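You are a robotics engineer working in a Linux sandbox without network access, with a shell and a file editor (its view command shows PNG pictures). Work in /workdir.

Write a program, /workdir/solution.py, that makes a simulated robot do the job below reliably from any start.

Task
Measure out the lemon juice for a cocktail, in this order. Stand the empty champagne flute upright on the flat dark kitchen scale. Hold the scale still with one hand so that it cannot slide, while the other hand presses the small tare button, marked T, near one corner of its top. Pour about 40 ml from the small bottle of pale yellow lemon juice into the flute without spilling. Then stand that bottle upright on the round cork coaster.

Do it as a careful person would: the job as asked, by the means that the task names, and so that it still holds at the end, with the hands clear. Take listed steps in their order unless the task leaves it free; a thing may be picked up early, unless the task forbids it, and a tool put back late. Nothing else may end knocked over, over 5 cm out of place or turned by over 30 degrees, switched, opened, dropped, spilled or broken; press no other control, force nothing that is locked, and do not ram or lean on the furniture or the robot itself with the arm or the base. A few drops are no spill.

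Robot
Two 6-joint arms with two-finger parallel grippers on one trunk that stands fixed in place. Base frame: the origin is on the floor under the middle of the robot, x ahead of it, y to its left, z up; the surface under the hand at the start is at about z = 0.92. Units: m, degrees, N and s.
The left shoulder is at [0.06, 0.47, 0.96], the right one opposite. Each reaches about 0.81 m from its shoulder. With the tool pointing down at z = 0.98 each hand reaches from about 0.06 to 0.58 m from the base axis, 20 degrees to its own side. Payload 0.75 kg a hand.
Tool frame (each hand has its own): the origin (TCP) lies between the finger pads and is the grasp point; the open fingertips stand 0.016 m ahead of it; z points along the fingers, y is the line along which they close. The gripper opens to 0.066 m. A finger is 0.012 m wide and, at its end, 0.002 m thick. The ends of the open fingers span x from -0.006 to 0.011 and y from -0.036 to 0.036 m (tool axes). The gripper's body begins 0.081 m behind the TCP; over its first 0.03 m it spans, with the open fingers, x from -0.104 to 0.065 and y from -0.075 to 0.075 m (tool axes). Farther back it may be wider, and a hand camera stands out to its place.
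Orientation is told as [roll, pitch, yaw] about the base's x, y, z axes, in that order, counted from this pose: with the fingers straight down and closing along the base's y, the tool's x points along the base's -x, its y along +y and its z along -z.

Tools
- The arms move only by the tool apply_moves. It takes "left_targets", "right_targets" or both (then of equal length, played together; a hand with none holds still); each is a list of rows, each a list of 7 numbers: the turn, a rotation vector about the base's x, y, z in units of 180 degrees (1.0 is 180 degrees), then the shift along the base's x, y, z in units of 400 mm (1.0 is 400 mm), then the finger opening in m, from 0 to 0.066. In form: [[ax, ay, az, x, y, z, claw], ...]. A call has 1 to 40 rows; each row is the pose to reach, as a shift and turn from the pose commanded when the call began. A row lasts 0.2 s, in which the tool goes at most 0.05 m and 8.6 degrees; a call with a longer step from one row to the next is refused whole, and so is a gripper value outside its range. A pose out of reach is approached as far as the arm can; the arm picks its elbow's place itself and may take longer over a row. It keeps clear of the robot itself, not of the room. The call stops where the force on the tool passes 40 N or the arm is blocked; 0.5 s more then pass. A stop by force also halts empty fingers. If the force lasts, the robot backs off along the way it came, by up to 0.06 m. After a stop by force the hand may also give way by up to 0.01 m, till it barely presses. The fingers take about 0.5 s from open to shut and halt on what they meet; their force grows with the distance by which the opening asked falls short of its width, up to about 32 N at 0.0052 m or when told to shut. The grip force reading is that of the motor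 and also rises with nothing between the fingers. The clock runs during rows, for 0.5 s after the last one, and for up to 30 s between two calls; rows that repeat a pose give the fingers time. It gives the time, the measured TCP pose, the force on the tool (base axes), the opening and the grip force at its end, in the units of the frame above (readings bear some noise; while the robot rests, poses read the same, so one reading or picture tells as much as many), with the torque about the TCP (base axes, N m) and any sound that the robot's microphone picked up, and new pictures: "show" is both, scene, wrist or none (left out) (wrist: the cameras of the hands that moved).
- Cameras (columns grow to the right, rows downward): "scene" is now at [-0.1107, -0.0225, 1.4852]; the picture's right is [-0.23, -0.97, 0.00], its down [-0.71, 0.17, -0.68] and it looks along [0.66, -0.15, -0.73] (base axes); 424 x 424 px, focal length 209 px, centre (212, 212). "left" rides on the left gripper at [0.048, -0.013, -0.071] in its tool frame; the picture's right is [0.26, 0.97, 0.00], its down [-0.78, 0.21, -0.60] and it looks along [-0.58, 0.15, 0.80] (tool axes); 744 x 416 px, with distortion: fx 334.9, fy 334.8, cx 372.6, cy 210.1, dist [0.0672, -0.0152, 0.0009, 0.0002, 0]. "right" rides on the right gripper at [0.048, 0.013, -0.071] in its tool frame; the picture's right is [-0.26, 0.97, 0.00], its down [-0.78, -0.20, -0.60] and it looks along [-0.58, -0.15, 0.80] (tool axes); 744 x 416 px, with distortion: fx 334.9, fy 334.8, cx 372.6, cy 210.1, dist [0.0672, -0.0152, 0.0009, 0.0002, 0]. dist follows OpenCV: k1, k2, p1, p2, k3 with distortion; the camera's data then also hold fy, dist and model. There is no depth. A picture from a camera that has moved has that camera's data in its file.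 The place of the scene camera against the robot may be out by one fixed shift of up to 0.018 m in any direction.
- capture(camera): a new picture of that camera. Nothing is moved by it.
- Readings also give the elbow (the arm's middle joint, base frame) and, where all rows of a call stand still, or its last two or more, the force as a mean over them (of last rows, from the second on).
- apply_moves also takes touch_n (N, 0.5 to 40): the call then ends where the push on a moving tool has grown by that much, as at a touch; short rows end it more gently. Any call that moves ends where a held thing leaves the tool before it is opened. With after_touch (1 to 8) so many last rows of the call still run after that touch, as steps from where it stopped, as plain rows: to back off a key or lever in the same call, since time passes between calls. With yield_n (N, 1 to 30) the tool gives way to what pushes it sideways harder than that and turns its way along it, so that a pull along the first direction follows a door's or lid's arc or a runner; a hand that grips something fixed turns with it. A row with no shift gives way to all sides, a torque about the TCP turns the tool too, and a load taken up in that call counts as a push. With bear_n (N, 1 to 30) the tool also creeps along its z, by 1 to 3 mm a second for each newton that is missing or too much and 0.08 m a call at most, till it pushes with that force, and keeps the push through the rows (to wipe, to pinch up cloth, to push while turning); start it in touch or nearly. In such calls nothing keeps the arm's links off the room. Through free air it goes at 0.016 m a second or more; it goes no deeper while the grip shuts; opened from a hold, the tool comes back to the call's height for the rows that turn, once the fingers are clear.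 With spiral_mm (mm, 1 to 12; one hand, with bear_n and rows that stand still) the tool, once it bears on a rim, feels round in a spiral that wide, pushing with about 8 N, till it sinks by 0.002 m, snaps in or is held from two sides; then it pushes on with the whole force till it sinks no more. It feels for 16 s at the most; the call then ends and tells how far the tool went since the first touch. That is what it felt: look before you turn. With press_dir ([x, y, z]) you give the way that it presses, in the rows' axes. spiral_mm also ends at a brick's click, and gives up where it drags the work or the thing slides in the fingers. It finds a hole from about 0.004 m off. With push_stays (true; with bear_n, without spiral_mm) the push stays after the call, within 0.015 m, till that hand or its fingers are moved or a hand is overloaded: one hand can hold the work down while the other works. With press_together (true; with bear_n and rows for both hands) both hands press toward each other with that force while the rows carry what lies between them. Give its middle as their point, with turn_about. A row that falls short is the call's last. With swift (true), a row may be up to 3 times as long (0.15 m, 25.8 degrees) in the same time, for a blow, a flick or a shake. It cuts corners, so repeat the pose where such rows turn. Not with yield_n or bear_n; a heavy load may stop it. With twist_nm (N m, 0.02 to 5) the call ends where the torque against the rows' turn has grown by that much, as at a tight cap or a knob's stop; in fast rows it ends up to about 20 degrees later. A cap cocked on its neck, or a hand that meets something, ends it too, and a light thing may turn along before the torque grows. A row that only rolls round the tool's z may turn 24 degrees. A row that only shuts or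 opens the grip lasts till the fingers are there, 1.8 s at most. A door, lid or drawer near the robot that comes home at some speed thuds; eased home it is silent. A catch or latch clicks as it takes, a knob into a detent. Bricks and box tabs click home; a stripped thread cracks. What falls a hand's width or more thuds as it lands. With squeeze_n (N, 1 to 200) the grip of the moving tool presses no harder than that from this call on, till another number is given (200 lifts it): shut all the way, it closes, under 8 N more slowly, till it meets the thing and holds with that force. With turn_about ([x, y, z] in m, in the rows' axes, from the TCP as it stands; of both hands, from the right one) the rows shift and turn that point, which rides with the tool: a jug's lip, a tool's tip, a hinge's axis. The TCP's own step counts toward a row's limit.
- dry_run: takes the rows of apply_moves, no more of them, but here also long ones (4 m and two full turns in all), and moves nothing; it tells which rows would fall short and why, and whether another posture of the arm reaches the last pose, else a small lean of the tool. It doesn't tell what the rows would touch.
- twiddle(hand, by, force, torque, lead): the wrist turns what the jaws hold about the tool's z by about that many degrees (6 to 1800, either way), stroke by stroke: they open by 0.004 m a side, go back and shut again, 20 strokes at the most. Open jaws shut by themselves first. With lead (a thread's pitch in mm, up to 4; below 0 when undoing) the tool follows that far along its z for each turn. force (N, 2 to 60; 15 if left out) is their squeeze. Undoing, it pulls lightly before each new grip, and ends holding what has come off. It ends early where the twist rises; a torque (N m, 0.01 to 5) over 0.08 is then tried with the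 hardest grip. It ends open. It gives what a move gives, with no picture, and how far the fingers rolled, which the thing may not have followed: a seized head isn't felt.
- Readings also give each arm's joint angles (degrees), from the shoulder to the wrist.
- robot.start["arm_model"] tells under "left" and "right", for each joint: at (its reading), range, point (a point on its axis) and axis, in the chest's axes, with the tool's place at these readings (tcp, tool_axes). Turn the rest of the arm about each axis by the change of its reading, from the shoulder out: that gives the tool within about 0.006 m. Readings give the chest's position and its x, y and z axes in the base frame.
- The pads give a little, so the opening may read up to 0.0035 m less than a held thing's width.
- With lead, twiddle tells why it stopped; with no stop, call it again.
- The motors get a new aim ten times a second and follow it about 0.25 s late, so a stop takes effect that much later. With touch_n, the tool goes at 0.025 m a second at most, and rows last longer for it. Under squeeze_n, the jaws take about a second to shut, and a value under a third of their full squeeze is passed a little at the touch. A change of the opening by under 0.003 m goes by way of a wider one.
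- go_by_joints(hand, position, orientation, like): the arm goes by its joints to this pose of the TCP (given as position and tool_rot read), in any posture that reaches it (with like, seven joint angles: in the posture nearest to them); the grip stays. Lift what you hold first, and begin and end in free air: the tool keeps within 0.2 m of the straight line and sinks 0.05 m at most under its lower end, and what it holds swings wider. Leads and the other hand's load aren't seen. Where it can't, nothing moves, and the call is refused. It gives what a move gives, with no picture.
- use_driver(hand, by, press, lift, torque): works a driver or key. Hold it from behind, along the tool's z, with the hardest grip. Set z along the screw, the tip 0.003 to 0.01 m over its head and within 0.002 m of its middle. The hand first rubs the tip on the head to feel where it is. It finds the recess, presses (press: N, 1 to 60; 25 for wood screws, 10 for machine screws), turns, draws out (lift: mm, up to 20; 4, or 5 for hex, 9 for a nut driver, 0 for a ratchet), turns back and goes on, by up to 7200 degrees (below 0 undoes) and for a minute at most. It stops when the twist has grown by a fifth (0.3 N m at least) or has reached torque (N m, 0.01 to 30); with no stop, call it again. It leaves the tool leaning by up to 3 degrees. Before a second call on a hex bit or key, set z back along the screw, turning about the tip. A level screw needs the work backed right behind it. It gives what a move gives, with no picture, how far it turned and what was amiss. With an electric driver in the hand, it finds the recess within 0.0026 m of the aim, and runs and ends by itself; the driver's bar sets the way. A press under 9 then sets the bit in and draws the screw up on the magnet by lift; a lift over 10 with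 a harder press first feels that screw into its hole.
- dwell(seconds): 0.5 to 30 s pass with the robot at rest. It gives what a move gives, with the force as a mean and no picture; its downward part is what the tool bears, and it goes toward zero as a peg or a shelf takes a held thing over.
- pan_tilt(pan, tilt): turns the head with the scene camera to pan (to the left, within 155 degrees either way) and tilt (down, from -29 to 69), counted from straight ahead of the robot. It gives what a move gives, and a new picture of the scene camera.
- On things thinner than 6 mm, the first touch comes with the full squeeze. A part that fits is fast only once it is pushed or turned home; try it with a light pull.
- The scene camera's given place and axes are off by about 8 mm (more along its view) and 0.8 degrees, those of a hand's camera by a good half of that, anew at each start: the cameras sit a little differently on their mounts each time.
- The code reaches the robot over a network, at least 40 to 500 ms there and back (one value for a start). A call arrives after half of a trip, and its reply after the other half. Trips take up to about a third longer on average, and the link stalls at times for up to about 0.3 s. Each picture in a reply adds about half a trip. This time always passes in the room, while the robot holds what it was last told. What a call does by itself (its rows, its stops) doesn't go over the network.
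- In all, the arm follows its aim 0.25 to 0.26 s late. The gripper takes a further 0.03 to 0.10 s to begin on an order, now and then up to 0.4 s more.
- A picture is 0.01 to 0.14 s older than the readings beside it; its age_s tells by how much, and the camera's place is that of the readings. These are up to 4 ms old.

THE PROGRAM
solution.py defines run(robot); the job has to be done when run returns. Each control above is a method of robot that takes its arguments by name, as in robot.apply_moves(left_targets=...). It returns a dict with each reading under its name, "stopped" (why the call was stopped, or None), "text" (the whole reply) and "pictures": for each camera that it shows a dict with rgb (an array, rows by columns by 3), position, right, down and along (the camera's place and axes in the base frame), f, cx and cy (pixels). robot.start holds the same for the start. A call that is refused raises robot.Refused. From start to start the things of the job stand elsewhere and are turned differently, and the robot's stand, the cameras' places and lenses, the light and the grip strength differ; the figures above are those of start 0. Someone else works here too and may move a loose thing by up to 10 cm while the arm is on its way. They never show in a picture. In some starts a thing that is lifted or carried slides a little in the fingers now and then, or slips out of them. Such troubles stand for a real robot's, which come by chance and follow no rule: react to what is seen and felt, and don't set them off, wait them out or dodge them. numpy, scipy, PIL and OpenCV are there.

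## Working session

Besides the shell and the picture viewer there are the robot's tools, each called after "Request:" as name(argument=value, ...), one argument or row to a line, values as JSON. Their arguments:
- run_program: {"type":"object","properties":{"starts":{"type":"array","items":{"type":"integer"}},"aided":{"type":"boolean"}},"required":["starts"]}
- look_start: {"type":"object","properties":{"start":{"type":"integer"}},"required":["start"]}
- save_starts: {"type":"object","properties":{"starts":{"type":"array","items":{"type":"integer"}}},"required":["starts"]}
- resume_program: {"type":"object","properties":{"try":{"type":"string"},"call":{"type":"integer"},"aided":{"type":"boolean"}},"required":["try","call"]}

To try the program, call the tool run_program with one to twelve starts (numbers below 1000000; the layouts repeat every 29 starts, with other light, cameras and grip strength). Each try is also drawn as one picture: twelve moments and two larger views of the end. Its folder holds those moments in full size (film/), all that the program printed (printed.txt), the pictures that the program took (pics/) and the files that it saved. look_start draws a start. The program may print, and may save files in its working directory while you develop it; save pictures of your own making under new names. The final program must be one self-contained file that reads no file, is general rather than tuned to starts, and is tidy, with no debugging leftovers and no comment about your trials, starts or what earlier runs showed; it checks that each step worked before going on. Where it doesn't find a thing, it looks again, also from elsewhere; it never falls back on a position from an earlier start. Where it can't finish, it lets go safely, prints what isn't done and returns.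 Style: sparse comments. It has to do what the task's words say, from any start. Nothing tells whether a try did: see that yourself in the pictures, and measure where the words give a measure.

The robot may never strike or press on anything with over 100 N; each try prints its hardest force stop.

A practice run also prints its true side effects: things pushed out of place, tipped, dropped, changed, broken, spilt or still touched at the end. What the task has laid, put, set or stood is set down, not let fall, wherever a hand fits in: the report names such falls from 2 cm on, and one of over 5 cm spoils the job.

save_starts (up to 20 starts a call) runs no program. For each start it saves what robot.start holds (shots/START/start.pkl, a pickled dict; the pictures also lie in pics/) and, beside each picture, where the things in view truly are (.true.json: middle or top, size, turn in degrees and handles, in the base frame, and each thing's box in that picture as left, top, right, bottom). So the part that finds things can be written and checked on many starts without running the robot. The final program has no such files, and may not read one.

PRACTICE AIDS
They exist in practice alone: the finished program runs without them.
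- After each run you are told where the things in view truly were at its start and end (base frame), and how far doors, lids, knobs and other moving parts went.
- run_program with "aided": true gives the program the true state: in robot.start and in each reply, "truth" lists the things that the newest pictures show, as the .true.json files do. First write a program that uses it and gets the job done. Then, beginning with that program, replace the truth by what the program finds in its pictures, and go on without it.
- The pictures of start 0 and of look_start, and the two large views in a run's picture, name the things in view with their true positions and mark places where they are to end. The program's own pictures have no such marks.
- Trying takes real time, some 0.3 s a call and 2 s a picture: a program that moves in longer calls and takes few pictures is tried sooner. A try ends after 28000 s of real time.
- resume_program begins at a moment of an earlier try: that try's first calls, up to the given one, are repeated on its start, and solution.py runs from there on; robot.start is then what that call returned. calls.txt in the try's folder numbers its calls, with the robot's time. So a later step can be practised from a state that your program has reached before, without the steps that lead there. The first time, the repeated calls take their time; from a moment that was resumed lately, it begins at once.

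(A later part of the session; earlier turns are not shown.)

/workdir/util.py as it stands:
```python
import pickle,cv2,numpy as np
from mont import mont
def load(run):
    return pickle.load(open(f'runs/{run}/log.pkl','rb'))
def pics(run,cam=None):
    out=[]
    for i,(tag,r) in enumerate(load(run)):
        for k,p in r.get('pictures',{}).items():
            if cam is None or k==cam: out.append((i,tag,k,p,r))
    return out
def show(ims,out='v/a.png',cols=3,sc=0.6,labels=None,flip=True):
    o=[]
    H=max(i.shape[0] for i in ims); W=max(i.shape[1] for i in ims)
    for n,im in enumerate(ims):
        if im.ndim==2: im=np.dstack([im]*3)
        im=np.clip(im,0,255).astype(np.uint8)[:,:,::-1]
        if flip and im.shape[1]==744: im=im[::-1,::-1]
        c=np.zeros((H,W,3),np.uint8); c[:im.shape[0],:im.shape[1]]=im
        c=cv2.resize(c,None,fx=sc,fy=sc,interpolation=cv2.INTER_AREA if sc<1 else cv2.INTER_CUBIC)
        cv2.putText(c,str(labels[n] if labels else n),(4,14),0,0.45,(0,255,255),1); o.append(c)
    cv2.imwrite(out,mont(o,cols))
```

```bash
cd /workdir; cat src/e_plan.py
```

```text
# ---------------------------------------------------------------- finding the way

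def cheapest(arm, cost):
    if not np.isfinite(cost).any():
        raise Trouble(f'the {arm.name} arm finds no free way')
    return cost.argmin()


class Bar:
    """Both arms and what is known of the counter."""

    def __init__(self, robot):
        self.robot = robot
        self.left, self.right = self.arms = Arm(robot, 'left', self.report), Arm(robot, 'right', self.report)
        self.flute = Thing('flute', FLUTE, FLUTE.line_score, 0.28)
        self.bottle = Thing('bottle', BOTTLE, bottle_score(0), 0.27)
        self.coaster = Thing('coaster', COASTER, COASTER.pale_score, 0.5)
        self.scale, self.head_error = None, np.zeros(3)

    def report(self, reply):
        for arm in self.arms:
            arm.update(reply)

    def other(self, arm):
        return self.left if arm is self.right else self.right

    def glassware(self):
        """What stands on the counter at a known place."""
        return [thing for thing in (self.flute, self.bottle) if thing.foot is not None and thing not in (self.left.held, self.right.held)]

    def room(self, arm, q, width=None, touch=None, shun=()):
        """Least distance from the arm and its load to anything but what it is meant to touch.

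        shun lists postures that the other arm is about to take.
        """
        other = self.other(arm)
        centres, radii = arm.balls(q, width)
        lost = self.flute.foot is None or self.bottle.foot is None
        above = centres[..., 2] - radii - TABLE - (FLUTE.height + 0.005 if lost else 0.02)
        gaps = [(1 if lost else 2) * above[..., 8 if isinstance(touch, Scale) else 0:].min(-1)]
        if arm.held:
            centres, radii = arm.all_balls(q)
        gaps += [(thing.distance(centres) - radii).min(-1) for thing in self.glassware() if thing is not touch]
        for theirs, sizes in map(other.all_balls, [other.q, *shun]):
            gaps.append((np.linalg.norm(centres[..., None, :] - theirs, axis=-1) - radii[:, None] - sizes).min((-1, -2)) - 0.01)
        return np.min(gaps, 0)

    def strain(self, arm, keys, here=False, **options):
        """The cost of each of many ways through key poses; least if well within reach, clear of things and with the wrist bent."""
        count = len(keys[-1][0])
        keys = [(np.broadcast_to(position, (count, 3)), np.broadcast_to(axes, (count, 3, 3)))
                for position, axes in [arm.pose] * here + keys]
        q, costs = arm.q if here else None, []
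        for step, (position, axes) in enumerate(blend(keys, 6)):
            before, (q, margin) = q, arm.kin.inverse(position, axes, q)
            if step or not here:
                room, folded = self.room(arm, q, **options), gap(arm.kin.wrist(position, axes), [0, 0])
                cost = (6 * short_of(margin, 0.35) + 12 * short_of(room, 0.05) + 25 * short_of(folded, 0.25)
                        + 8 * short_of(abs(q[:, 4]), 25 * DEG) + (8 * (q - before)[:, 3] ** 2 if step else 0))
                costs.append(np.where((margin > 0.04) & (room > 0.002) & (folded > 0.08), cost, np.inf))
        return np.max(costs, 0)

    def travel(self, arm, goal):
        """Takes an empty hand to these joint angles, by a way that keeps well off everything."""
        def stops(q):
            position, axes = arm.kin.forward(q)
            back = -level(azimuth(axes[:, 2] - 0.01 * axes[:, 0]))
            shifts = [lift * UP + away * back for lift, away in ((0, 0.07), (0.06, 0.03), (0.12, 0.05), (0.18, 0.1))]
            raised, margin = arm.kin.inverse(position + shifts, np.array([axes] * 4), q)
            return [q, *raised[margin > 0.1]]

        shares = np.linspace(0, 1, 14)[:, None]
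        routes = [[arm.q, a, middle, b, goal] for a, b in product(stops(arm.q), stops(goal)) for middle in ((a + b) / 2, arm.kin.home)]
        paths = np.array([np.vstack([a + shares * (b - a) for a, b in zip(route, route[1:])]) for route in routes])
        room = np.array([self.room(arm, path) for path in paths])
        steps = np.linalg.norm(np.diff(arm.kin.forward(paths)[0], axis=1), axis=2)
        clear = room.min(1) > min(0.01, room[0, 0] - 0.003, room[0, -1] - 0.003)
        cost = (steps * (1 + 25 * short_of(room[:, 1:], 0.06))).sum(1)
        arm.follow(routes[cheapest(arm, np.where(clear, cost, np.inf))][1:], 0.04, hold=2)

    def reach(self, arm, position, axes):
        self.travel(arm, arm.kin.inverse(position, axes)[0])

    def park(self, arm):
        if abs(arm.q - arm.kin.home).max() > 10 * DEG:
            self.travel(arm, arm.kin.home)

    def hidden(self, arm, positions, axes, points, blocker):
        """The share of the points that the camera would miss from each pose, with the other arm in the posture blocker."""
        camera_axes, camera_place = arm.camera()
        window = cv2.erode(finger_mask(arm.first_view, camera_axes, camera_place, OPEN), np.ones((25, 25)), borderValue=0)
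        eyes = positions + apply(axes, camera_place)
        rays = points - eyes[:, None]
        centres, radii = self.other(arm).all_balls(blocker)
        for thing in self.glassware():
            if thing.distance(points).min() > 0.03:
                heights, sizes = thing.body.balls()
                centres, radii = np.r_[centres, thing.foot + heights[:, None] * UP], np.r_[radii, sizes]
        offsets = (centres - eyes[:, None])[:, :, None]
        along = np.clip((offsets * rays[:, None]).sum(-1) / (rays ** 2).sum(-1)[:, None], 0, 1)
        free = (np.linalg.norm(offsets - along[..., None] * rays[:, None], axis=-1) > radii[:, None]).all(1)
        return 1 - (sample(window, arm.first_view.pixels(rays @ axes @ camera_axes)) * free).mean(1)

    def look(self, arm, target, distance, dip, swing=0, roll=0, sight=26, show=(), shun=()):
        """A picture of the target from about this distance, dip and swing off the line from the shoulder (degrees).

        sight is the angle from the fingers at which the target is to appear; show lists (points, weight) to keep in view.
        """
        change = lattice(span(60, 10), span(32, 8), np.arange(0, 0.9, 0.12), span(6, 6) if show else [0])
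        axes = attitude(azimuth(target - arm.kin.shoulder) + (swing + change[:, 0]) * DEG, (dip + change[:, 1]) * DEG, roll * DEG)
        sight = (sight + change[:, 3]) * DEG
        line = unit(np.c_[-np.sin(sight), 0.12 * arm.side + 0 * sight, np.cos(sight)])
        positions = target - apply(axes, arm.camera()[1] + distance * np.exp(change[:, 2:3]) * line)
        cost = ((change / [18, 12, 0.2, 8]) ** 2).sum(1) + self.strain(arm, [(positions, axes)], shun=shun)
        for points, weight in show:
            cost += weight * self.hidden(arm, positions, axes, points, shun[-1] if len(shun) else self.other(arm).q)
        best = cheapest(arm, cost)
        self.reach(arm, positions[best], axes[best])
        return arm.view()

    def look_at(self, arm, thing, foot, swing=0, **options):
        body = thing.body
        edge = foot + np.array([h * UP + body.radius_at(h) * level(a) for h in (0, body.height / 2) for a in np.arange(6) * np.pi / 3])
        return self.look(arm, foot + body.height / 2 * UP, 0.25, 70, swing, show=[(edge, 12)], **options)

    def overview(self, pan, tilt):
        """A picture from the head, with the arms and their loads blanked out."""
        reply = self.robot.pan_tilt(pan=pan, tilt=tilt)
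        self.report(reply)
        view = View(reply['pictures']['scene'])
        view.place += self.head_error
        for arm in self.arms:
            for centre, radius in zip(*arm.all_balls(arm.q)):
                size = 1.2 * radius * view.focal[0] / np.linalg.norm(centre - view.place) + 2
                cv2.circle(view.clear, np.clip(view.project(centre), -999, 999).round().astype(int).tolist(), int(size), 0, -1)
        return view

    # ------------------------------------------------------------ finding things

    def survey(self):
        """Finds the scale and calibrates both arms on it, then finds the other things."""
        stances = [(0.3, 72, 0, 0), (0.34, 56, -25, -20), (0.28, 88, -22, 20), (0.38, 46, 0, 0),
                   (0.33, 60, 25, 20), (0.27, 88, 22, -20), (0.3, 70, 0, 0)]
        for pan, tilt in ((0, 45), (-15, 40), (15, 50)):
            guess = search_scale(self.overview(pan, tilt), (0.48, 0), (0.25, 0.4), np.arange(0, 360, 4) * DEG)[0]
            note('guess', guess.origin, guess.yaw / DEG, guess.quality)
            if guess.quality < 0.3:
                continue
            sightings, mounts = [], {}
            for arm in self.arms:
                show = [(guess.corners(DISPLAY, DISPLAY_SIZE), 8), (guess.corners(0, SCALE_SIZE), 4)]
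                views = [self.look(arm, guess.origin, *stance, sight=21, show=show) for stance in stances]
                self.park(arm)
                mounts[arm] = fit_mount(views, *arm.given_camera)
                arm.mount = mounts[arm][0]
                sightings += [(arm, view, find_scale(arm.locate(view), guess, 0.06, 9 * DEG, loose=True)) for view in views]
            scale, misfit = calibrate(sightings, mounts, guess)
            sightings = [(arm, view, fit_scale(arm.locate(view), scale, loose=True)) for arm, view, _ in sightings]
            scale, misfit = calibrate(sightings, mounts, scale)
            good = (misfit < 8) & (np.array([seen.quality for *_, seen in sightings]) > 0.4)
            note('survey', scale.origin, scale.yaw / DEG, misfit, [seen.quality for *_, seen in sightings], [(a.offset / DEG, a.mount * 1000) for a in self.arms])
            if good.reshape(2, -1).sum(1).min() >= 5:
                self.scale = scale
                for thing, (arm, view, _) in product((self.coaster, self.bottle, self.flute), sightings[::2]):
                    thing.vote(arm.locate(view), self.resting(thing, COUNTER))
                return
        raise Trouble('the scale was not found')

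    def find_things(self):
        """Looks at whatever has not been seen since it was last disturbed."""
        for arm, thing in ((self.right, self.coaster), (self.right, self.bottle), (self.left, self.flute)):
            if not thing.views:
                self.park(self.other(arm))
                self.relocate(arm, thing)
        for arm in self.arms:
            self.park(arm)
        foot, (score,) = self.coaster.match([self.overview(0, 45)], self.coaster.foot, 0.06)
        note('head', foot - self.coaster.foot, score)
        if score > 0.3:
            self.head_error += self.coaster.foot - foot

    def resting(self, thing, spots):
        """The spots at the height of what the thing would stand on there."""
        height = TABLE + (SCALE_TOP - TABLE) * self.scale.covers(spots)
        if thing is not self.coaster and self.coaster.foot is not None:
            height = height + COASTER.height * (gap(spots, self.coaster.foot) < COASTER.radius)
        return spots * [1, 1, 0] + height[..., None] * UP

    def seek(self, arm, thing):
        """Looks for a thing till two pictures from different sides agree on it."""
        places = self.resting(thing, COUNTER)
        allowed = np.min([gap(places, each.kin.shoulder) for each in self.arms], 0) < 0.8
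        for other in self.glassware():
            if other is not thing and other.views:
                allowed &= (gap(places, other.foot) > 0.045) | (places[:, 2] < other.foot[2] - 0.003)
        sweep = [np.array([0.56, y * arm.side, TABLE]) for y in (0.3, 0.1, 0.45, -0.1)]
        if thing.foot is not None:
            sweep.insert(0, thing.foot)
        thing.foot = None
        for attempt, spot in enumerate(sweep):
            if attempt or thing is self.flute or not thing.votes.any():
                for swing in (-20, 20):
                    thing.vote(self.look(arm, spot + 0.04 * UP, 0.36, 72, swing, sight=22), places)
            for _ in range(2):
                views, foot = [], thing.likeliest(places, allowed)
                for swing in (20, -15):
                    views.append(self.look_at(arm, thing, foot, swing))
                    thing.vote(views[-1], places)
                    foot, scores = thing.match(views, foot, 0.02)
                    note('seek', thing.name, foot, scores)
                    if scores.max() < 0.6 * thing.enough:
                        break
                if len(views) == 2 and scores.mean() > thing.enough and scores.min() > 0.6 * thing.enough:
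                    thing.foot, thing.views = foot, views
                    return
                allowed &= gap(places, foot) > 0.02
        raise Trouble(f'the {thing.name} was not found')

    def track(self, thing, view):
        """Refines a thing's place from a new picture, and tells whether it is still there."""
        foot, (score,) = thing.match([view], thing.foot, 0.01)
        elsewhere, (rival,) = thing.match([view], thing.foot, 0.11)
        note('track', thing.name, foot, foot - thing.foot, score, 'rival', rival, gap(foot, elsewhere))
        if score < 0.8 * thing.enough or (score < rival - 0.12 and self.resting(thing, elsewhere)[2] == foot[2]):
            thing.forget()
            return False
        views = thing.views[-2:] + [view]
        shared, scores = thing.match(views, foot, 0.008)
        thing.foot, thing.views = (shared, views) if scores[-1] > 0.7 * score else (foot, [view])
        note('now', thing.foot, len(thing.views))
        return True

    def relocate(self, arm, thing):
        if thing.foot is not None:
            thing.foot = self.resting(thing, thing.foot)
        if thing.foot is None or not self.track(thing, self.look_at(arm, thing, thing.foot)):
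            self.seek(arm, thing)

    def coaster_stayed(self):
        """Tells from the head whether the coaster is still in place, and follows it if it plainly is not."""
        view, old = self.overview(0, 45), self.coaster.foot
        (here,), (seen,) = self.coaster.score(view, old[None], True)
        foot, (score,) = self.coaster.match([view], old, 0.11)
        note('coaster', here, seen, foot - old, score)
        if seen < 0.3 or score < 0.35 or here > 0.6 * score * seen or gap(foot, old) < 0.012:
            return True
        self.coaster.foot = foot
        return False

    def scale_stayed(self, view):
        """Refines the scale's pose from a new picture, and tells whether it is still there."""
        scale = fit_scale(view, self.scale)
        note('scale', scale.origin, scale.origin - self.scale.origin, scale.yaw / DEG, scale.quality)
        if scale.quality > 0.5:
            self.scale = scale.flat()
        return scale.quality > 0.5

    def read_scale(self, arm, shun=(), legible=True):
        """Finds a stance from which the scale is seen and its display can be read; returns the picture and the grams."""
        for distance, dip, swing in ((0.22, 64, 0), (0.25, 56, 25), (0.3, 72, -25), (0.36, 52, 0)):
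            show = [(self.scale.corners(DISPLAY, DISPLAY_SIZE), 60), (self.scale.corners(0, SCALE_SIZE), 4),
                    (self.scale.corners(PAN + 0.02 * UP, (0.04, 0.04)), 6), (self.scale.corners(PAN + 0.07 * UP, (0.04, 0.04)), 3)]
            view = self.look(arm, self.scale.at(DISPLAY / 3), distance, dip, swing, sight=21, show=show, shun=shun)
            if not self.scale_stayed(view):
                scale = find_scale(view, self.scale, 0.13, 45 * DEG)
                note('scale moved', scale.origin, scale.yaw / DEG, scale.quality)
                if scale.quality < 0.5:
                    continue
                if self.scale.covers(self.flute.foot) and not self.left.held:
                    self.flute.foot = scale.flat().at((self.flute.foot - self.scale.origin) @ self.scale.axes)
                    self.flute.forget()
                self.scale = scale.flat()
            grams = read_display(view, self.scale)
            note('grams', grams)
            if grams is not None or not legible:
                return view, grams
        raise Trouble('the scale could not be read')
```

```bash
cd /workdir; head -c 29000 src/f_job.py
```

```text
# ---------------------------------------------------------------- the job

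FINGER_TIP = np.array([0.007, 0, 0.017])
DOSE = 41  # grams in 40 ml of lemon juice
HOVER = 0.015
FLUTE_TAPER = 0.12  # change of width with height where it is gripped


class Job(Bar):
    def __init__(self, robot):
        super().__init__(robot)
        self.tared, self.grams = False, 0
        self.pour_way, self.lip_height = None, 0.025

    def open_steps(self):
        """What is still to do, in order, as (words, method)."""
        flute, bottle, coaster = self.flute, self.bottle, self.coaster
        on_pan = flute.views and gap(flute.foot, self.scale.at(PAN)) < 0.045
        on_coaster = bottle.views and coaster.views and not self.right.held and gap(bottle.foot, coaster.foot) < 0.018
        steps = [(self.scale, 'find the scale', self.survey),
                 (flute.views and bottle.views and coaster.views, 'find the flute, the bottle and the coaster', self.find_things),
                 (on_pan, 'stand the flute on the scale', self.stand_flute),
                 (self.tared, 'tare the scale', self.tare),
                 (self.grams >= DOSE - 3, 'pour 40 ml of juice', self.pour),
                 (on_coaster, 'stand the bottle on the coaster', self.stand_bottle)]
        return [(words, method) for done, words, method in steps if not done]

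    # ------------------------------------------------------------ handling

    def grasp(self, arm, thing, height, depth, dips, squeeze, then):
        """Closes in on a thing under the camera's watch and grips it, so that it can also be brought to the place then."""
        def stages(heading, dip):
            spot, ahead = thing.foot + height * UP, level(heading)
            return [(spot - 0.1 * ahead + 0.015 * UP, attitude(heading, 52 * DEG)),
                    (spot - 0.06 * ahead, attitude(heading, np.maximum(dip, 38 * DEG))),
                    (spot - 0.04 * ahead, attitude(heading, dip)), (spot - depth * ahead, attitude(heading, dip))]

        self.park(self.other(arm))
        self.relocate(arm, thing)
        swing, dip = lattice(span(80 * DEG, 8 * DEG), np.array(dips) * DEG).T
        heading = azimuth(thing.foot - arm.kin.shoulder) + swing
        spare = np.minimum(arm.kin.inverse(thing.foot + (height + 0.085) * UP, attitude(heading, dip))[1],
                           arm.kin.inverse(then + (height + 0.06) * UP, attitude(azimuth(then - arm.kin.shoulder), dip))[1])
        best = cheapest(arm, (swing / (30 * DEG)) ** 2 + ((dip - dip[0]) / (8 * DEG)) ** 2 + 30 * short_of(spare, 0.5)
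                        + self.strain(arm, stages(heading, dip), touch=thing))
        way = heading[best], dip[best]
        note('grasp', thing.name, swing[best] / DEG, dip[best] / DEG)
        self.reach(arm, *stages(*way)[0])
        for stage in (1, 2):
            if not self.track(thing, arm.view()):
                self.back_off(arm)
                raise Trouble(f'the {thing.name} is no longer in its place')
            arm.move(*stages(*way)[stage], within=0.004)
        arm.move(*stages(*way)[3], speed=0.01, within=0.0015)
        arm.fingers(0, rows=8, squeeze_n=squeeze)
        note('grip', arm.width, arm.pose[0] - thing.foot)
        arm.view()
        if abs(arm.width - 2 * thing.body.radius_at(height)) > 0.005:
            thing.forget()
            self.let_go(arm)
            raise Trouble(f'the {thing.name} was not gripped')
        position, axes = arm.pose
        arm.held, arm.held_width = thing, arm.width
        arm.held_axes, arm.held_foot = axes.T, axes.T @ (thing.foot - position) * [1, 0, 1]

    @staticmethod
    def holding(arm, foot, heading):
        """The tool's pose that has the load upright with its foot here."""
        upright = arm.held_axes.T
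        axes = about(2, heading - azimuth(upright[:, 2])) @ upright
        return foot - apply(axes, arm.held_foot), axes

    def slid(self, arm):
        """Tells from the grip's width whether the tapering flute has slid in the fingers, and allows for it."""
        slide = (arm.held_width - arm.width) / FLUTE_TAPER
        if arm.held is not self.flute or abs(slide) < 0.004:
            return False
        note('SLID', slide, arm.width)
        arm.held_foot, arm.held_width = arm.held_foot - slide * arm.held_axes[:, 2], arm.width
        return True

    @staticmethod
    def swung(arm, view):
        """Tells from a side view whether the load has swung between the fingers, and allows for it."""
        position, axes = arm.pose
        pitch, up, ahead = lattice(span(40 * DEG, 2 * DEG), span(0.01, 0.002), span(0.01, 0.002)).T
        swings, slack = about(1, pitch), up[:, None] * UP + ahead[:, None] * level(azimuth(axes[:, 2]))
        score = arm.held.body.line_score(view, position + apply(axes @ swings, arm.held_foot) + slack, False, axes @ swings @ arm.held_axes)[0]
        best = score.argmax()
        note('swing', pitch[best] / DEG, up[best], ahead[best], score[best], score[abs(pitch) < 5 * DEG].max())
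        if score[best] < max(0.18, score[abs(pitch) < 5 * DEG].max() + 0.04):
            return False
        arm.held_foot, arm.held_axes = swings[best] @ arm.held_foot, swings[best] @ arm.held_axes
        return True

    def way_to(self, arm, spot):
        """Places of the foot and headings that bring the load to just over a spot, no higher than need be."""
        foot, before = arm.load[0], azimuth(arm.pose[1][:, 2])
        swing, lift, aside = lattice(span(70 * DEG, 10 * DEG), [0.03, 0.07, 0.19], span(0.15, 0.05)).T
        heading, height = azimuth(spot - arm.kin.shoulder) + swing, (SCALE_TOP + lift)[:, None] * UP
        middle = (foot + spot) / 2 * [1, 1, 0]
        keys = [(foot * [1, 1, 0] + height, before + 0 * swing),
                (middle + aside[:, None] * level(azimuth(arm.kin.shoulder - middle)) + height, (before + heading) / 2),
                (spot * [1, 1, 0] + height, heading), (spot + HOVER * UP + 0 * height, heading)]
        best = cheapest(arm, (swing / (30 * DEG)) ** 2 + 40 * lift + (aside / 0.07) ** 2
                        + self.strain(arm, [self.holding(arm, *key) for key in keys], here=True))
        note('carry', swing[best] / DEG, lift[best], aside[best])
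        return np.array([np.r_[foot[best], heading[best]] for foot, heading in keys])

    def carry(self, arm, spot):
        """Goes in short legs, and lifts the load clear again whenever it has slid."""
        keys = self.way_to(arm, spot)
        legs = [np.linspace(a, b, int(gap(a, b) / 0.05) + 2)[1:] for a, b in zip(keys, keys[1:])]
        for stop in np.vstack([keys[0], *legs]):
            for _ in range(3):
                arm.move(*self.holding(arm, stop[:3], stop[3]), speed=0.015)
                if not self.slid(arm):
                    break
                arm.view(); self.other(arm).view()
        arm.move(*self.holding(arm, keys[-1, :3], keys[-1, 3]), within=0.003)

    def set_down(self, arm):
        """Lowers the load till it stands, and lets it go."""
        floor = self.resting(arm.held, arm.load[0])[2]
        for depth in (0.006, 0.013, 0.02):
            self.slid(arm)
            position, axes = arm.pose
            arm.move(position + (floor - depth - arm.load[0][2]) * UP, axes, speed=0.005, hold=2, free=False)
            if arm.load[0][2] > floor - depth + 0.003:
                break
        note('set', arm.load[0], floor, arm.width)
        arm.view()
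        self.let_go(arm)

    def let_go(self, arm):
        if arm.held:
            arm.held.forget()
            arm.held.foot, arm.held = self.resting(arm.held, arm.load[0]), None
        arm.fingers(min(arm.width + 0.004, OPEN), rows=2)
        arm.fingers(OPEN)
        self.back_off(arm)

    @staticmethod
    def back_off(arm):
        position, axes = arm.pose
        arm.move(position - 0.07 * level(azimuth(axes[:, 2])) + 0.015 * UP, axes, speed=0.012)

    @staticmethod
    def lift_off(arm):
        arm.move(arm.pose[0] + 0.07 * UP, speed=0.02)
        arm.fingers(OPEN, rows=1)

    def clear_hands(self):
        """Puts back what is held and takes both hands out of the way."""
        for arm in (self.right, self.left):
            if arm.lost_load():
                self.let_go(arm)
            elif arm.held:
                if arm is self.right and self.tilt() > 10:
                    self.tip_to(0, 0.03)
            elif arm.grip < OPEN:
                self.lift_off(arm)
        for arm in sorted(self.arms, key=lambda arm: bool(arm.held)):
            if arm.held:
                if gap(arm.load[0], arm.held.foot) > 0.015:
                    with suppress(Trouble):
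                        self.carry(arm, self.resting(arm.held, arm.held.foot))
                self.set_down(arm)
            self.park(arm)

    # ------------------------------------------------------------ the flute

    def flute_spot(self):
        """The middle of the pan, or a little nearer to the pouring arm where that is at full stretch."""
        centre, shoulder = self.scale.at(PAN), self.right.kin.shoulder
        return centre + np.clip(gap(centre, shoulder) - 0.75, 0, 0.025) * level(azimuth(shoulder - centre))

    def stand_flute(self):
        arm = self.left
        self.grasp(arm, self.flute, 0.088, 0, (45, 38, 30, 22), 20, self.flute_spot())
        for _ in range(4):
            way = arm.straight(*(self.holding(arm, key[:3], key[3]) for key in self.way_to(arm, self.flute_spot())))
            self.read_scale(self.right, shun=way[::-8][::-1], legible=False)
            self.carry(arm, self.flute_spot())
            arm.view()
            view = self.right.view()
            if not self.slid(arm) and not self.swung(arm, view) and self.scale_stayed(view):
                break
        else:
            raise Trouble('the flute does not come to hang straight over the pan')
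        self.set_down(arm)
        self.park(self.right)
        view, grams = self.read_scale(arm)
        if not self.tared and grams < 30:
            raise Trouble('the scale does not bear the flute')
        self.track(self.flute, view)

    # ------------------------------------------------------------ the tare

    def press(self, arm, local, newtons):
        """Leans the shut finger tips on a spot of the scale."""
        spot = self.scale.at(local)
        swing, dip = lattice(span(60 * DEG, 7.5 * DEG), np.arange(45, 76, 5) * DEG).T
        axes = attitude(azimuth(spot - arm.kin.shoulder) + swing, dip)
        tips = apply(axes, FINGER_TIP)
        best = cheapest(arm, ((swing + arm.side * 15 * DEG) / (25 * DEG)) ** 2 + ((dip - 60 * DEG) / (10 * DEG)) ** 2
                        + self.strain(arm, [(spot - tips + 0.07 * UP, axes)], touch=self.scale)
                        + self.strain(arm, [(spot - tips + 0.07 * UP, axes), (spot - tips, axes)], width=0, touch=self.scale))
        axes, tip = axes[best], tips[best]
        note('hover', arm.name, swing[best] / DEG, dip[best] / DEG)
        self.reach(arm, spot - tip + 0.07 * UP, axes)
        arm.fingers(0, squeeze_n=10)
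        if arm is self.left:
            self.expect_scale(spot, local, shun=arm.straight((spot - tip, axes))[-1:])
        arm.move(spot - tip + 0.008 * UP, axes, speed=0.012, within=0.0015)
        arm.move(spot - tip - 0.004 * UP, axes, speed=0.006, free=False)
        arm.push(FINGER_TIP, newtons)
        miss = arm.pose[0] + arm.pose[1] @ FINGER_TIP - spot
        note('press', miss)
        arm.view()
        if abs(miss[2]) > 0.008:
            raise Trouble(f'the {arm.name} hand does not bear on the scale')
        return spot

    def expect_scale(self, spot, local, shun=()):
        self.read_scale(self.right, shun, legible=False)
        if gap(spot, self.scale.at(local)) > 0.01:
            raise Trouble('the scale has moved')

    def tare(self):
        self.expect_scale(self.press(self.left, HOLD_SPOT, 10), HOLD_SPOT)
        self.press(self.right, BUTTON, 5)
        for arm in (self.right, self.left):
            self.lift_off(arm)
        self.park(self.left)
        view, grams = self.read_scale(self.right)
        if grams:
            raise Trouble(f'the scale shows {grams} g after the tare')
        self.tared = True
        self.track(self.flute, view)

    # ------------------------------------------------------------ the juice

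    def grasp_bottle(self, then):
        self.grasp(self.right, self.bottle, 0.103, 0.004, (6, 12, 18), 200, then)

    def pouring(self, tilt, way=None):
        """The tool's pose with the bottle tilted to one side (degrees): its lip over the flute, or on the way there."""
        arm, (heading, side) = self.right, way or self.pour_way
        upright = self.holding(arm, np.zeros(3), heading)[1]
        toward = level(heading + side * np.pi / 2)
        tipped = turn(np.cross(UP, toward) * tilt * DEG)
        lip = apply(tipped, apply(upright, arm.held_foot) + BOTTLE.height * UP + BOTTLE.radii[-1] * toward)
        early = max(1 - tilt / 62, 0)
        rise = self.lip_height + 0.018 * (np.cos(tilt * DEG) - 0.15) - 0.043 * early ** 2
        target = self.flute.foot + (FLUTE.height + rise) * UP - 0.003 * toward - early * (0.085 * toward + 0.03 * level(heading))
        return target - lip, tipped @ upright

    def tilt(self):
        return np.arccos(min(self.right.load[1][2, 2], 1)) / DEG

    def tip_to(self, tilt, speed):
        steps = np.linspace(self.tilt(), tilt, int(abs(tilt - self.tilt()) / 5) + 2)[1:]
        self.right.follow(self.right.straight(*map(self.pouring, steps)), speed, hold=0)

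    def expect_flute(self, view):
        before = self.flute.foot
        if not self.track(self.flute, view) or gap(before, self.flute.foot) > 0.007:
            self.flute.forget()
            raise Trouble('the flute is no longer in its place')

    def weigh(self):
        """The time and the display's grams, as the left camera sees them."""
        for _ in range(2):
            view = self.left.view()
            grams = read_display(view, self.scale)
            if grams is None and self.scale_stayed(view):
                grams = read_display(view, self.scale)
            note('weigh', grams, self.tilt(), self.right.pose[0] - self.pouring(self.tilt())[0], self.right.width)
            if grams is not None:
                self.bottle.score = bottle_score(grams)
                return self.right.time, grams
        raise Trouble('the display could not be read')

    def trickle(self, tilt):
        """Tips the bottle on by small steps, for a flow that slackens toward the dose; returns the last tilt."""
        then, before, flow = self.right.time, self.grams, 0.0
        for step in range(60):
            missing = DOSE - before
            if flow >= np.clip(missing / 8, 0.8, 2):
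                self.right.wait(0.5)
            else:
                tilt += 1.5 if before < 2 else np.clip(missing / 15, 0.6, 1.3)
                self.tip_to(tilt, 0.012)
            now, grams = self.weigh()
            if step % 5 == 4: self.right.view()
            if grams > before + 8 * (now - then):  # more than can flow: a finger rests on the rim
                self.lip_height += 0.003
                self.tip_to(tilt, 0.012)
                now, grams = self.weigh()
            flow = (grams - before) / (now - then)
            if grams + flow * (0.4 + 0.5 * (now - then)) >= DOSE - 1 or (grams >= DOSE - 3 and flow < 0.8):
                return tilt
            then, before = now, grams
            if tilt > 89 + 0.25 * grams:
                break
        raise Trouble('no juice arrives in the flute')

    def pour(self):
        arm = self.right
        self.grasp_bottle(max(self.coaster.foot, self.flute.foot, key=lambda spot: gap(spot, arm.kin.shoulder)))
        raised = self.holding(arm, np.r_[arm.load[0][:2], SCALE_TOP + 0.02], azimuth(arm.pose[1][:, 2]))
        swing, side = lattice(span(60 * DEG, 5 * DEG), [1, -1]).T
        heading = azimuth(self.flute.foot - arm.kin.shoulder) + swing
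        tilts = 0, 31, 62, 78, 96
        best = cheapest(arm, (swing / (30 * DEG)) ** 2 + 3 * (side < 0)
                        + self.strain(arm, [raised, self.pouring(0, (heading, side))], here=True)
                        + self.strain(arm, [raised] + [self.pouring(tilt, (heading, side)) for tilt in tilts], here=True, touch=self.flute))
        self.pour_way = heading[best], side[best]
        note('pour', swing[best] / DEG, side[best])
        view, self.grams = self.read_scale(self.left, shun=arm.straight(raised, *map(self.pouring, (0, 31, 62, 84)))[::-7][::-1])
        self.expect_flute(view)
        arm.move(*raised, speed=0.01)
        arm.move(*self.pouring(0), speed=0.02, within=0.004)
        self.tip_to(62, 0.02)
        self.expect_flute(self.left.view())
        arm.move(*self.pouring(64), within=0.002)
        arm.view()
        tilt = 69 + 0.15 * self.grams
        for _ in range(3):
            if self.grams >= DOSE - 3:
                break
            tilt = self.trickle(tilt) - 2
            self.tip_to(tilt - 12, 0.03)
            arm.wait(2.5)
            self.grams = self.weigh()[1]
        self.tip_to(0, 0.02)
        if self.grams < DOSE - 3:
            raise Trouble(f'the flute holds only {self.grams} g')
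        self.park(self.left)

    def stand_bottle(self):
        arm = self.right
        if not arm.held:
            self.relocate(arm, self.coaster)
            self.grasp_bottle(self.coaster.foot)
        self.coaster_stayed()
        for _ in range(3):
            self.carry(arm, self.coaster.foot + COASTER.height * UP)
            if self.coaster_stayed():
                break
        self.set_down(arm)
        self.coaster.forget()


def run(robot):
    def attempt(step):
        try:
            step()
        except (Trouble, robot.Refused) as trouble:
            print(f'Setback: {trouble}.')
            note('TROUBLE', str(trouble))
            job.left.view(); job.right.view(); job.overview(0, 45)
            return False
        return True

    job, setbacks = Job(robot), []
    for _ in range(30):
        steps = job.open_steps()
        if not steps or setbacks.count(steps[0]) > 3:
            break
        note('STEP', steps[0][0])
        if not attempt(steps[0][1]):
            setbacks.append(steps[0])
            if not any(attempt(job.clear_hands) for _ in range(3)):
                break
    attempt(job.clear_hands)
    left_over = [words for words, _ in job.open_steps()]
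    print('Not done: ' + '; '.join(left_over) + '.' if left_over else f'Done: the scale shows {job.grams} g of juice.')
```

```bash
cd /workdir; cat t37.py; echo ------; cat src/z_dev.py; echo ------; cat src/zz_fault.py; echo -----; cat sum.sh; echo ----; cat stub.py; ls; ls tries 2>/dev/null | tail -30; df -h /workdir | tail -1
```

```text
from dv import *
from lay import things
END={'010_start13':(.46,-.092,.443,-.092),'010_start6':(.461,.114,.439,.114),'010_start15':(.452,-.052,.435,-.05),'010_start19':(.395,-.05,.38,-.062),'010_start24':(.425,-.049,.406,-.05),
'011_start14':(.517,.003,.5,.003),'011_start29':(.416,-.099,.395,-.096),'011_start31':(.553,.109,.55,.127),'011_start34':(.446,.033,.434,.016),'011_start45':(.517,.011,.5,.009),'011_start47':(.419,.036,.403,.039)}
def fuse(f,P,z,place,h):
    sight=unit(z+h/2*UP-place); al=unit(sight[:2]); N=.0015**2*np.eye(2)+(.0025/max(-sight[2],.2))**2*np.outer(al,al); P=P+.0015**2*np.eye(2); K=P@np.linalg.inv(P+N)
    return f+np.r_[K@(z-f)[:2],0],P-K@P
for r,e in END.items():
    L=log(r); T=things(int(r.split('start')[1])%29); S={}; old={}; out=[]; n=0
    for k,t,x in L:
        if k=='view': last=x
        if k!='note': continue
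        if x[0]=='survey': off=x[1][:2]-T['kitchen scale']['centre'][:2]
        if x[0]=='seek': S[x[1]]=(x[2],.0025**2*np.eye(2)); old.setdefault(x[1],[]).append(mk(last))
        if x[0]=='set' and n==0: n=1; S['flute']=(np.r_[x[1][:2],SCALE_TOP],.004**2*np.eye(2)); th=Thing('f',FLUTE,FLUTE.line_score,.28); th.foot=S['flute'][0]; out.append(f'set {np.round((x[1][:2]-off-e[:2])*1e3)}')
        if x[0]=='track' and x[1] in S:
            S[x[1]]=fuse(*S[x[1]],x[2],last['place'],.13)
            if x[1]=='flute' and n==1:
                v=mk(last); views_=th.views[-2:]+[v]; sh,sc=th.match(views_,x[2],.008); ok=sc[-1]>.7*x[4]; th.foot,th.views=(sh,views_) if ok else (x[2],[v]); nk=S['flute'][0]; fb=ok
        if x[0]=='grip' and n<2 and len(out)<4:
            nm='flute' if x[1]>.035 else 'bottle'; tr=np.array(T[dict(flute='champagne flute',bottle='lemon juice bottle')[nm]]['centre'][:2])
            calls=[y for kk,tt,y in L if kk=='view' and tt>=t][0]; believed=calls['tool'][0]-x[2]
            out.append(f'{nm} old {np.round((believed[:2]-off-tr)*1e3)} new {np.round((S[nm][0][:2]-off-tr)*1e3)}')
        if x[0]=='weigh' and n==1: n=2; out.append(f'pour old {np.round((th.foot[:2]-off-e[:2])*1e3)}{"" if fb else "!"} new {np.round((nk[:2]-off-e[:2])*1e3)}')
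    print(r[4:],*[o.replace('.','').replace('[ ','[').replace('  ',' ') for o in out],sep=' | ')
------


# ---- development only
import pickle, time, traceback
_LOG = []
_T = [0.0]
def _fmt(x):
    if isinstance(x, (list, tuple)): return '(' + ' '.join(_fmt(v) for v in x) + ')'
    if isinstance(x, np.ndarray): return '[' + ' '.join(_fmt(v) for v in x.ravel()) + ']'
    if isinstance(x, (float, np.floating)): return f'{x:.4f}'.rstrip('0') if abs(x) < 1.5 else f'{x:.1f}'
    return str(x)
def note(*a):
    _LOG.append(('note', _T[0], a))
    with open('notes.txt', 'a') as f: f.write(f'{_T[0]:6.1f} v{sum(e[0] == "view" for e in _LOG) - 1} ' + ' '.join(_fmt(x) for x in a) + '\n')
class _Proxy:
    def __init__(s, r): s._r = r; s.start = r.start; s.Refused = r.Refused; s.n = 0
    def __getattr__(s, name):
        def call(**kw):
            s.n += 1
            if s.n > 1500: raise SystemExit('too many calls')
            out = getattr(s._r, name)(**kw)
            _T[0] = out.get('t', _T[0])
            _LOG.append(('call', _T[0], (name, {k: v for k, v in kw.items() if 'targets' not in k}, {k: v for k, v in out.items() if k != 'pictures'})))
            if out.get('stopped'): note('STOPPED', out['stopped'])
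            for line in out.get('text', '').split('\n'):
                if 'sound' in line.lower() or 'short' in line.lower(): note('TEXT', line[:200])
            return out
        return call
_view0, _over0, _follow0, _run0 = Arm.view, Bar.overview, Arm.follow, run
def _slim(v):
    s = View.__new__(View); s.__dict__.update({k: getattr(v, k, None) for k in ('focal', 'centre', 'lens', 'axes', 'place', 'tool', 'taken')})
    s.png, s.mask = cv2.imencode('.png', v.rgb)[1], cv2.imencode('.png', (v.clear > 0).astype(np.uint8))[1]
    return s
def _view(self):
    v = _view0(self); _LOG.append(('view', _T[0], (self, _slim(v)))); return v
def _over(self, *a, **k):
    v = _over0(self, *a, **k); _LOG.append(('view', _T[0], (None, _slim(v)))); return v
def _follow(self, path, *a, **k):
    _follow0(self, path, *a, **k)
    goal = np.reshape(path, (-1, 6))[-1]
    _LOG.append(('move', _T[0], (self.name, goal, self.q, self.pose[0] - self.kin.forward(goal)[0], self.sag.copy())))
    if k.get('free', True) and abs(goal - self.q).max() > 3 * DEG: note('OFF', self.name, goal / DEG, (self.q - goal) / DEG)
Arm.view, Bar.overview, Arm.follow = _view, _over, _follow
def run(robot):
    import threading, os, signal
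    def bark():
        time.sleep(3600); print('WATCHDOG', flush=True); os._exit(3)
    threading.Thread(target=bark, daemon=True).start()
    open('notes.txt', 'w').close(); _LOG.clear(); t0 = time.time()
    try: _run0(_Proxy(robot))
    except Exception: note(traceback.format_exc()); print(traceback.format_exc()[-600:])
    finally:
        out = []
        for kind, t, x in _LOG:
            if kind == 'view':
                arm, v = x
                if arm:
                    v.rgb = cv2.imdecode(v.png, 1); arm.locate(v); v.mask = cv2.imencode('.png', (v.clear > 0).astype(np.uint8))[1]; v.rgb = v.clear = None
                x = dict(cam=arm.name if arm else 'scene', png=v.png, focal=v.focal, centre=v.centre, lens=v.lens, axes=v.axes, place=v.place,
                         clear=v.mask, tool=v.tool, taken=v.taken)
            if kind == 'note': x = tuple(a if isinstance(a, (str, float, int, np.ndarray, np.floating)) else _fmt(a) for a in x)
            out.append((kind, t, x))
        pickle.dump(out, open('log.pkl', 'wb'))
        print('real s', round(time.time() - t0), 'robot s', round(_T[0]), 'views', sum(e[0] == 'view' for e in out), 'MB', __import__('resource').getrusage(0).ru_maxrss // 1024)
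------


_FAULTS = {(9.9, 47.3): 'AC', (0.9, 39.0): 'BD', (-1.7, 39.8): 'aE', (9.1, 36.8): 'F', (-4.5, 45.8): 'G', (-1.7, 47.0): 'fg'}
_todo, _slip = set(), [None]
def _once(k):
    if k in _todo: _todo.remove(k); note('FAULT', k); return True
def _wrap(cls, name, before=None, after=None):
    f = getattr(cls, name)
    def g(self, *a, **k):
        if before: before(self, *a)
        r = f(self, *a, **k)
        if after: after(self, *a)
        return r
    setattr(cls, name, g)
def _shift(job, d, yaw, flute=False):
    old = job.scale; job.scale = Scale(old.origin + [*d, 0], about(2, old.yaw + yaw * DEG), old.quality)
    if flute: job.flute.foot = job.scale.at((job.flute.foot - old.origin) @ old.axes)
def _before_grasp(job, arm, thing, *a):
    if thing is job.flute and _once('A'): thing.foot = thing.foot + [0.01, 0.07, 0]
    job._grasping = True
def _after_relocate(job, arm, thing):
    if getattr(job, '_grasping', 0):
        if thing is job.bottle and _once('B'): thing.foot = thing.foot + [0.02, -0.06, 0]
        if thing is job.flute and _once('a'): thing.foot = thing.foot + [0.045, -0.01, 0]
    job._grasping = False
def _after_grasp(job, arm, thing, *a):
    if thing is job.flute and _once('D'): _shift(job, (0.03, -0.06), 15)
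    if thing is job.flute and _once('F'): _slip[0] = ('left', 3)
    if thing is job.flute and _once('f'): _slip[0] = ('left', 6)
    if thing is job.bottle and _once('G'): _slip[0] = ('right', 2)
def _before_tare(job):
    if _once('E'): _shift(job, (-0.02, 0.06), -10, True)
def _before_bottle(job):
    if _once('C'): job.coaster.foot = job.coaster.foot + [-0.05, -0.06, 0]
    if _once('g'): _slip[0] = ('right', 4)
_wrap(Job, 'grasp', _before_grasp, _after_grasp); _wrap(Job, 'relocate', None, _after_relocate)
_wrap(Job, 'tare', _before_tare); _wrap(Job, 'stand_bottle', _before_bottle)
class _Slippery:
    def __init__(s, r): s._r = r; s.w = {}
    def __getattr__(s, n): return getattr(s._r, n)
    def apply_moves(s, **k):
        if _slip[0] and _slip[0][0] + '_targets' in k:
            side, n = _slip[0]; _slip[0] = (side, n - 1) if n > 1 else None
            if n == 1:
                rows = k[side + '_targets']; i = max(len(rows) // 2 - 2, 0); note('SLIP NOW', len(rows))
                for row in rows[i:i + 2]: row[6] = min(s.w[side] + (0.006 if side == 'left' else 0.012), 0.066)
        out = s._r.apply_moves(**k); s.w = {a: out[a + '_width'] for a in ('left', 'right')}
        return out
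_run1 = run
def run(robot):
    _todo.update(_FAULTS.get(tuple(robot.start['head pan, tilt']), ''))
    _run1(_Slippery(robot))
-----
#!/bin/bash
cd /workdir; grep -E "SLID|swing|TROUBLE|STOPPED|TEXT|OFF|set |grip |moved" runs/$1_start*/notes.txt | sed "s|runs/$1_start||; s|/notes.txt||" | cut -c1-150
for d in runs/$1_start*; do echo -n "${d#*start}: "; grep "weigh" $d/notes.txt | tail -7 | awk '{printf "%s:%s:%s  ", $1,$4,$5}'; echo; done
----
def stub(m,P,sc):
    st=dict(g=0,tare=False)
    def rd(view,scale):
        j=m.job
        if any(a[0]=='press' for a in NOTES) and sum(a[0]=='press' for a in NOTES)>=2:
            if j.right.held and j.pour_way: st['g']=max(st['g'],int((j.tilt()-78)*5))
            return st['g']
        return 115 if any(a[0]=='set' for a in NOTES) else 0
    g=globals(); g['read_display']=rd; g['fit_display']=lambda v,s:s
    def push(s,p,n): pass
    Arm.push=push
__pycache__
base.py
build.sh
cal.pkl
dog.py
dv.py
err0.py
ex1.py
ex2.py
ex3.py
glyph.pkl
held.pkl
lay.py
log.pkl
m1.txt
m2.txt
mm.py
mock.py
mock2.py
mont.py
pics
runs
shots
solution.py
src
src_008
src_009
start0
stub.py
sum.sh
t1.py
t10.py
t11.py
t12.py
t13.py
t14.py
t15.py
t16.py
t17.py
t18.py
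t2.py
t20.py
t21.py
t22.py
t23.py
t24.py
t25.py
t26.py
t27.py
t28.py
t29.py
t3.py
t30.py
t31.py
t32.py
t33.py
t34.py
t35.py
t36.py
t37.py
t38.py
t39.py
t4.py
t40.py
t41.py
t5.py
t6.py
t7.py
t8.py
t9.py
tab.py
util.py
v
vis0.py
vis1.py
w5.pkl
/dev/vda        252G  4.7G   77G   6% /
```

```bash
cd /workdir; grep -nE "track|now|STEP|TROUBLE|set " runs/012_start23/notes.txt | cut -c1-170 | sed -n 1,60p; cat dv.py | head -40; cat t40.py
```

```text
1:   0.0 v-1 STEP find the scale
4:  67.8 v14 STEP find the flute, the bottle and the coaster
12: 131.1 v23 STEP stand the flute on the scale
13: 134.9 v24 track flute [0.5815 0.2715 0.92] [0.0005 0. 0.] 0.5895 rival 0.5895 0.
14: 134.9 v24 now [0.581 0.2715 0.92] 3
17: 138.6 v25 track flute [0.6215 0.2625 0.92] [-0.0045 0.001 0.] 0.1617 rival 0.4549 0.0427
18: 142.2 v25 TROUBLE the flute is no longer in its place
19: 148.5 v28 STEP find the flute, the bottle and the coaster
20: 152.2 v29 track flute [0.6365 0.253 0.92] [0.0105 -0.0085 0.] 0.1375 rival 0.5398 0.0591
24: 172.7 v34 STEP stand the flute on the scale
25: 176.4 v35 track flute [0.5805 0.2715 0.92] [0.0005 0. 0.] 0.5698 rival 0.5698 0.
26: 176.4 v35 now [0.5805 0.2715 0.92] 3
28: 179.9 v36 track flute [0.5795 0.2725 0.92] [-0.001 0.001 0.] 0.44 rival 0.44 0.
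29: 179.9 v36 now [0.5805 0.2715 0.92] 3
30: 183.1 v37 track flute [0.578 0.2725 0.92] [-0.0025 0.001 0.] 0.4793 rival 0.4793 0.
31: 183.1 v37 now [0.579 0.2725 0.92] 3
40: 225.3 v43 set [0.4531 0.0652 0.9365] 0.938 0.0483
43: 239.8 v45 track flute [0.4536 0.0657 0.938] [0.0005 0.0005 0.] 0.44 rival 0.44 0.
44: 239.8 v45 now [0.4536 0.0657 0.938] 1
45: 239.8 v45 STEP tare the scale
51: 253.8 v46 TROUBLE the scale has moved
52: 270.7 v49 STEP find the flute, the bottle and the coaster
53: 274.8 v50 track flute [0.453 0.0674 0.938] [0. 0.0015 0.] 0.5049 rival 0.5049 0.
54: 274.8 v50 now [0.453 0.0674 0.938] 1
56: 280.9 v51 STEP tare the scale
67: 343.9 v56 track flute [0.4565 0.0759 0.938] [0.0035 0.0085 0.] 0.4505 rival 0.4505 0.
68: 343.9 v56 now [0.45 0.0699 0.938] 2
69: 343.9 v56 STEP pour 40 ml of juice
70: 348.7 v57 track bottle [0.371 -0.2085 0.92] [0.001 -0.001 0.] 0.6119 rival 0.6119 0.
71: 348.7 v57 now [0.3705 -0.208 0.92] 3
73: 353.3 v58 track bottle [0.3725 -0.2065 0.92] [0.002 0.0015 0.] 0.5295 rival 0.5295 0.
74: 353.3 v58 now [0.3705 -0.2075 0.92] 3
75: 357.2 v59 track bottle [0.364 -0.207 0.92] [-0.0065 0.0005 0.] 0.5507 rival 0.5507 0.
76: 357.2 v59 now [0.371 -0.207 0.92] 3
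81: 374.1 v61 track flute [0.462 0.0564 0.938] [0.012 -0.0135 0.] 0.3936 rival 0.3946 0.0005
82: 374.1 v61 now [0.4505 0.0684 0.938] 3
83: 386.7 v62 track flute [0.4615 0.0574 0.938] [0.011 -0.011 0.] 0.3531 rival 0.3531 0.
84: 386.7 v62 now [0.465 0.0534 0.938] 3
85: 386.7 v62 TROUBLE the flute is no longer in its place
87: 417.2 v65 set [0.3742 -0.205 0.9249] 0.92 0.0176
88: 431.3 v66 STEP find the flute, the bottle and the coaster
89: 434.8 v67 track bottle [0.3602 -0.212 0.92] [-0.014 -0.007 0.] 0.3133 rival 0.583 0.0067
92: 461.2 v72 track flute [0.453 0.0674 0.938] [-0.012 0.014 0.] 0.5343 rival 0.5343 0.
93: 461.2 v72 now [0.453 0.0674 0.938] 1
95: 467.4 v73 STEP pour 40 ml of juice
96: 470.9 v74 track bottle [0.3545 -0.2145 0.92] [0.0005 -0.0005 0.] 0.5671 rival 0.5671 0.
97: 470.9 v74 now [0.354 -0.214 0.92] 3
99: 475.6 v75 track bottle [0.353 -0.214 0.92] [-0.001 0. 0.] 0.5034 rival 0.5034 0.
100: 475.6 v75 now [0.354 -0.2145 0.92] 3
101: 479.3 v76 track bottle [0.353 -0.2145 0.92] [-0.001 0. 0.] 0.4667 rival 0.4667 0.
102: 479.3 v76 now [0.354 -0.2145 0.92] 3
107: 496.3 v78 track flute [0.462 0.0564 0.938] [0.009 -0.011 0.] 0.3915 rival 0.3805 0.0152
108: 496.3 v78 now [0.452 0.0674 0.938] 2
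109: 514.4 v79 track flute [0.4615 0.0569 0.938] [0.0095 -0.0105 0.] 0.3179 rival 0.3138 0.0366
110: 514.4 v79 now [0.452 0.0674 0.938] 3
130: 571.7 v102 STEP stand the bottle on the coaster
134: 602.0 v104 set [0.6468 -0.1115 0.9283] 0.926 0.0196
135: 609.4 v105 STEP find the flute, the bottle and the coaster
136: 615.7 v106 track coaster [0.644 -0.111 0.92] [0. 0. 0.] 0.8244 rival 0.8244 0.
137: 615.7 v106 now [0.644 -0.111 0.92] 1
import sys,pickle,glob,os,time,json
import numpy as np
for f in sorted(glob.glob('/workdir/src/[a-y]_*.py')): exec(open(f).read())
from util import show
np.set_printoptions(suppress=True,linewidth=200,precision=3)
def note(*a): pass
def rundir(r):
    return r if os.path.isdir(r) else sorted(glob.glob(f'/workdir/runs/*{r}*'))[-1]
def log(r): return pickle.load(open(rundir(r)+'/log.pkl','rb'))
def mk(x,t=0):
    v=View.__new__(View); v.rgb=cv2.imdecode(x['png'],1); v.clear=cv2.imdecode(x['clear'],0).astype(np.float32); v.t=t
    for k in('focal','centre','lens','axes','place','tool','taken','cam'): setattr(v,k,x[k])
    return v
def views(r): return [mk(x,t) for k,t,x in log(r) if k=='view']
def outline(v,body,foot,axes=np.eye(3),im=None,col=(0,255,0)):
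    im=v.rgb.copy() if im is None else im
    for tr in body.traces(v,np.array([foot]),axes,18):
        for p in tr[0]: cv2.circle(im,tuple(np.round(np.clip(p,-99,9999)).astype(int).tolist()),1,col,-1)
    return im
if __name__=='__main__':
    V=views(sys.argv[1]); idx=[]
    for a in sys.argv[2].split(','):
        b=a.split('-'); idx+=range(int(b[0]),min(int(b[-1])+1,len(V)))
    if os.path.exists('v/a.png'): os.remove('v/a.png')
    show([V[i].rgb for i in idx],cols=int(sys.argv[3]) if len(sys.argv)>3 else 4,sc=float(sys.argv[4]) if len(sys.argv)>4 else .5,labels=[f'{i} {V[i].cam} {V[i].t:.0f}' for i in idx])
from dv import *
# true lip (lowest point) relative to the flute's rim centre, from logged truth during the pour
for r in sorted(glob.glob('runs/012_start*')):
    L=log(r); out=[]; side=1
    for k,t,x in L:
        if k=='call' and 'truth' in x[2]: tr={a['name']:a for a in x[2]['truth']}
        if k=='note' and x[0]=='pour': side=x[2]
        if k=='view' and x['cam']=='right' and 'lemon juice bottle' in tr and 'champagne flute' in tr and tr['lemon juice bottle']['tilt']>70:
            p,R=x['tool']; b=tr['lemon juice bottle']; tw=level(azimuth(R[:,2])+side*np.pi/2); a=b['tilt']*DEG
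            ax=np.sin(a)*tw+np.cos(a)*UP; dn=np.cos(a)*tw-np.sin(a)*UP; lip=np.array(b['centre'])+.059*ax+.013*dn-(np.array(tr['champagne flute']['centre'])+.0715*UP)
            out.append(f"{b['tilt']}: toward {lip@tw*1e3:.0f} ahead {lip@level(azimuth(R[:,2]))*1e3:.0f} up {lip[2]*1e3:.0f}")
    print(r[5:],*out,sep=' | ')
```

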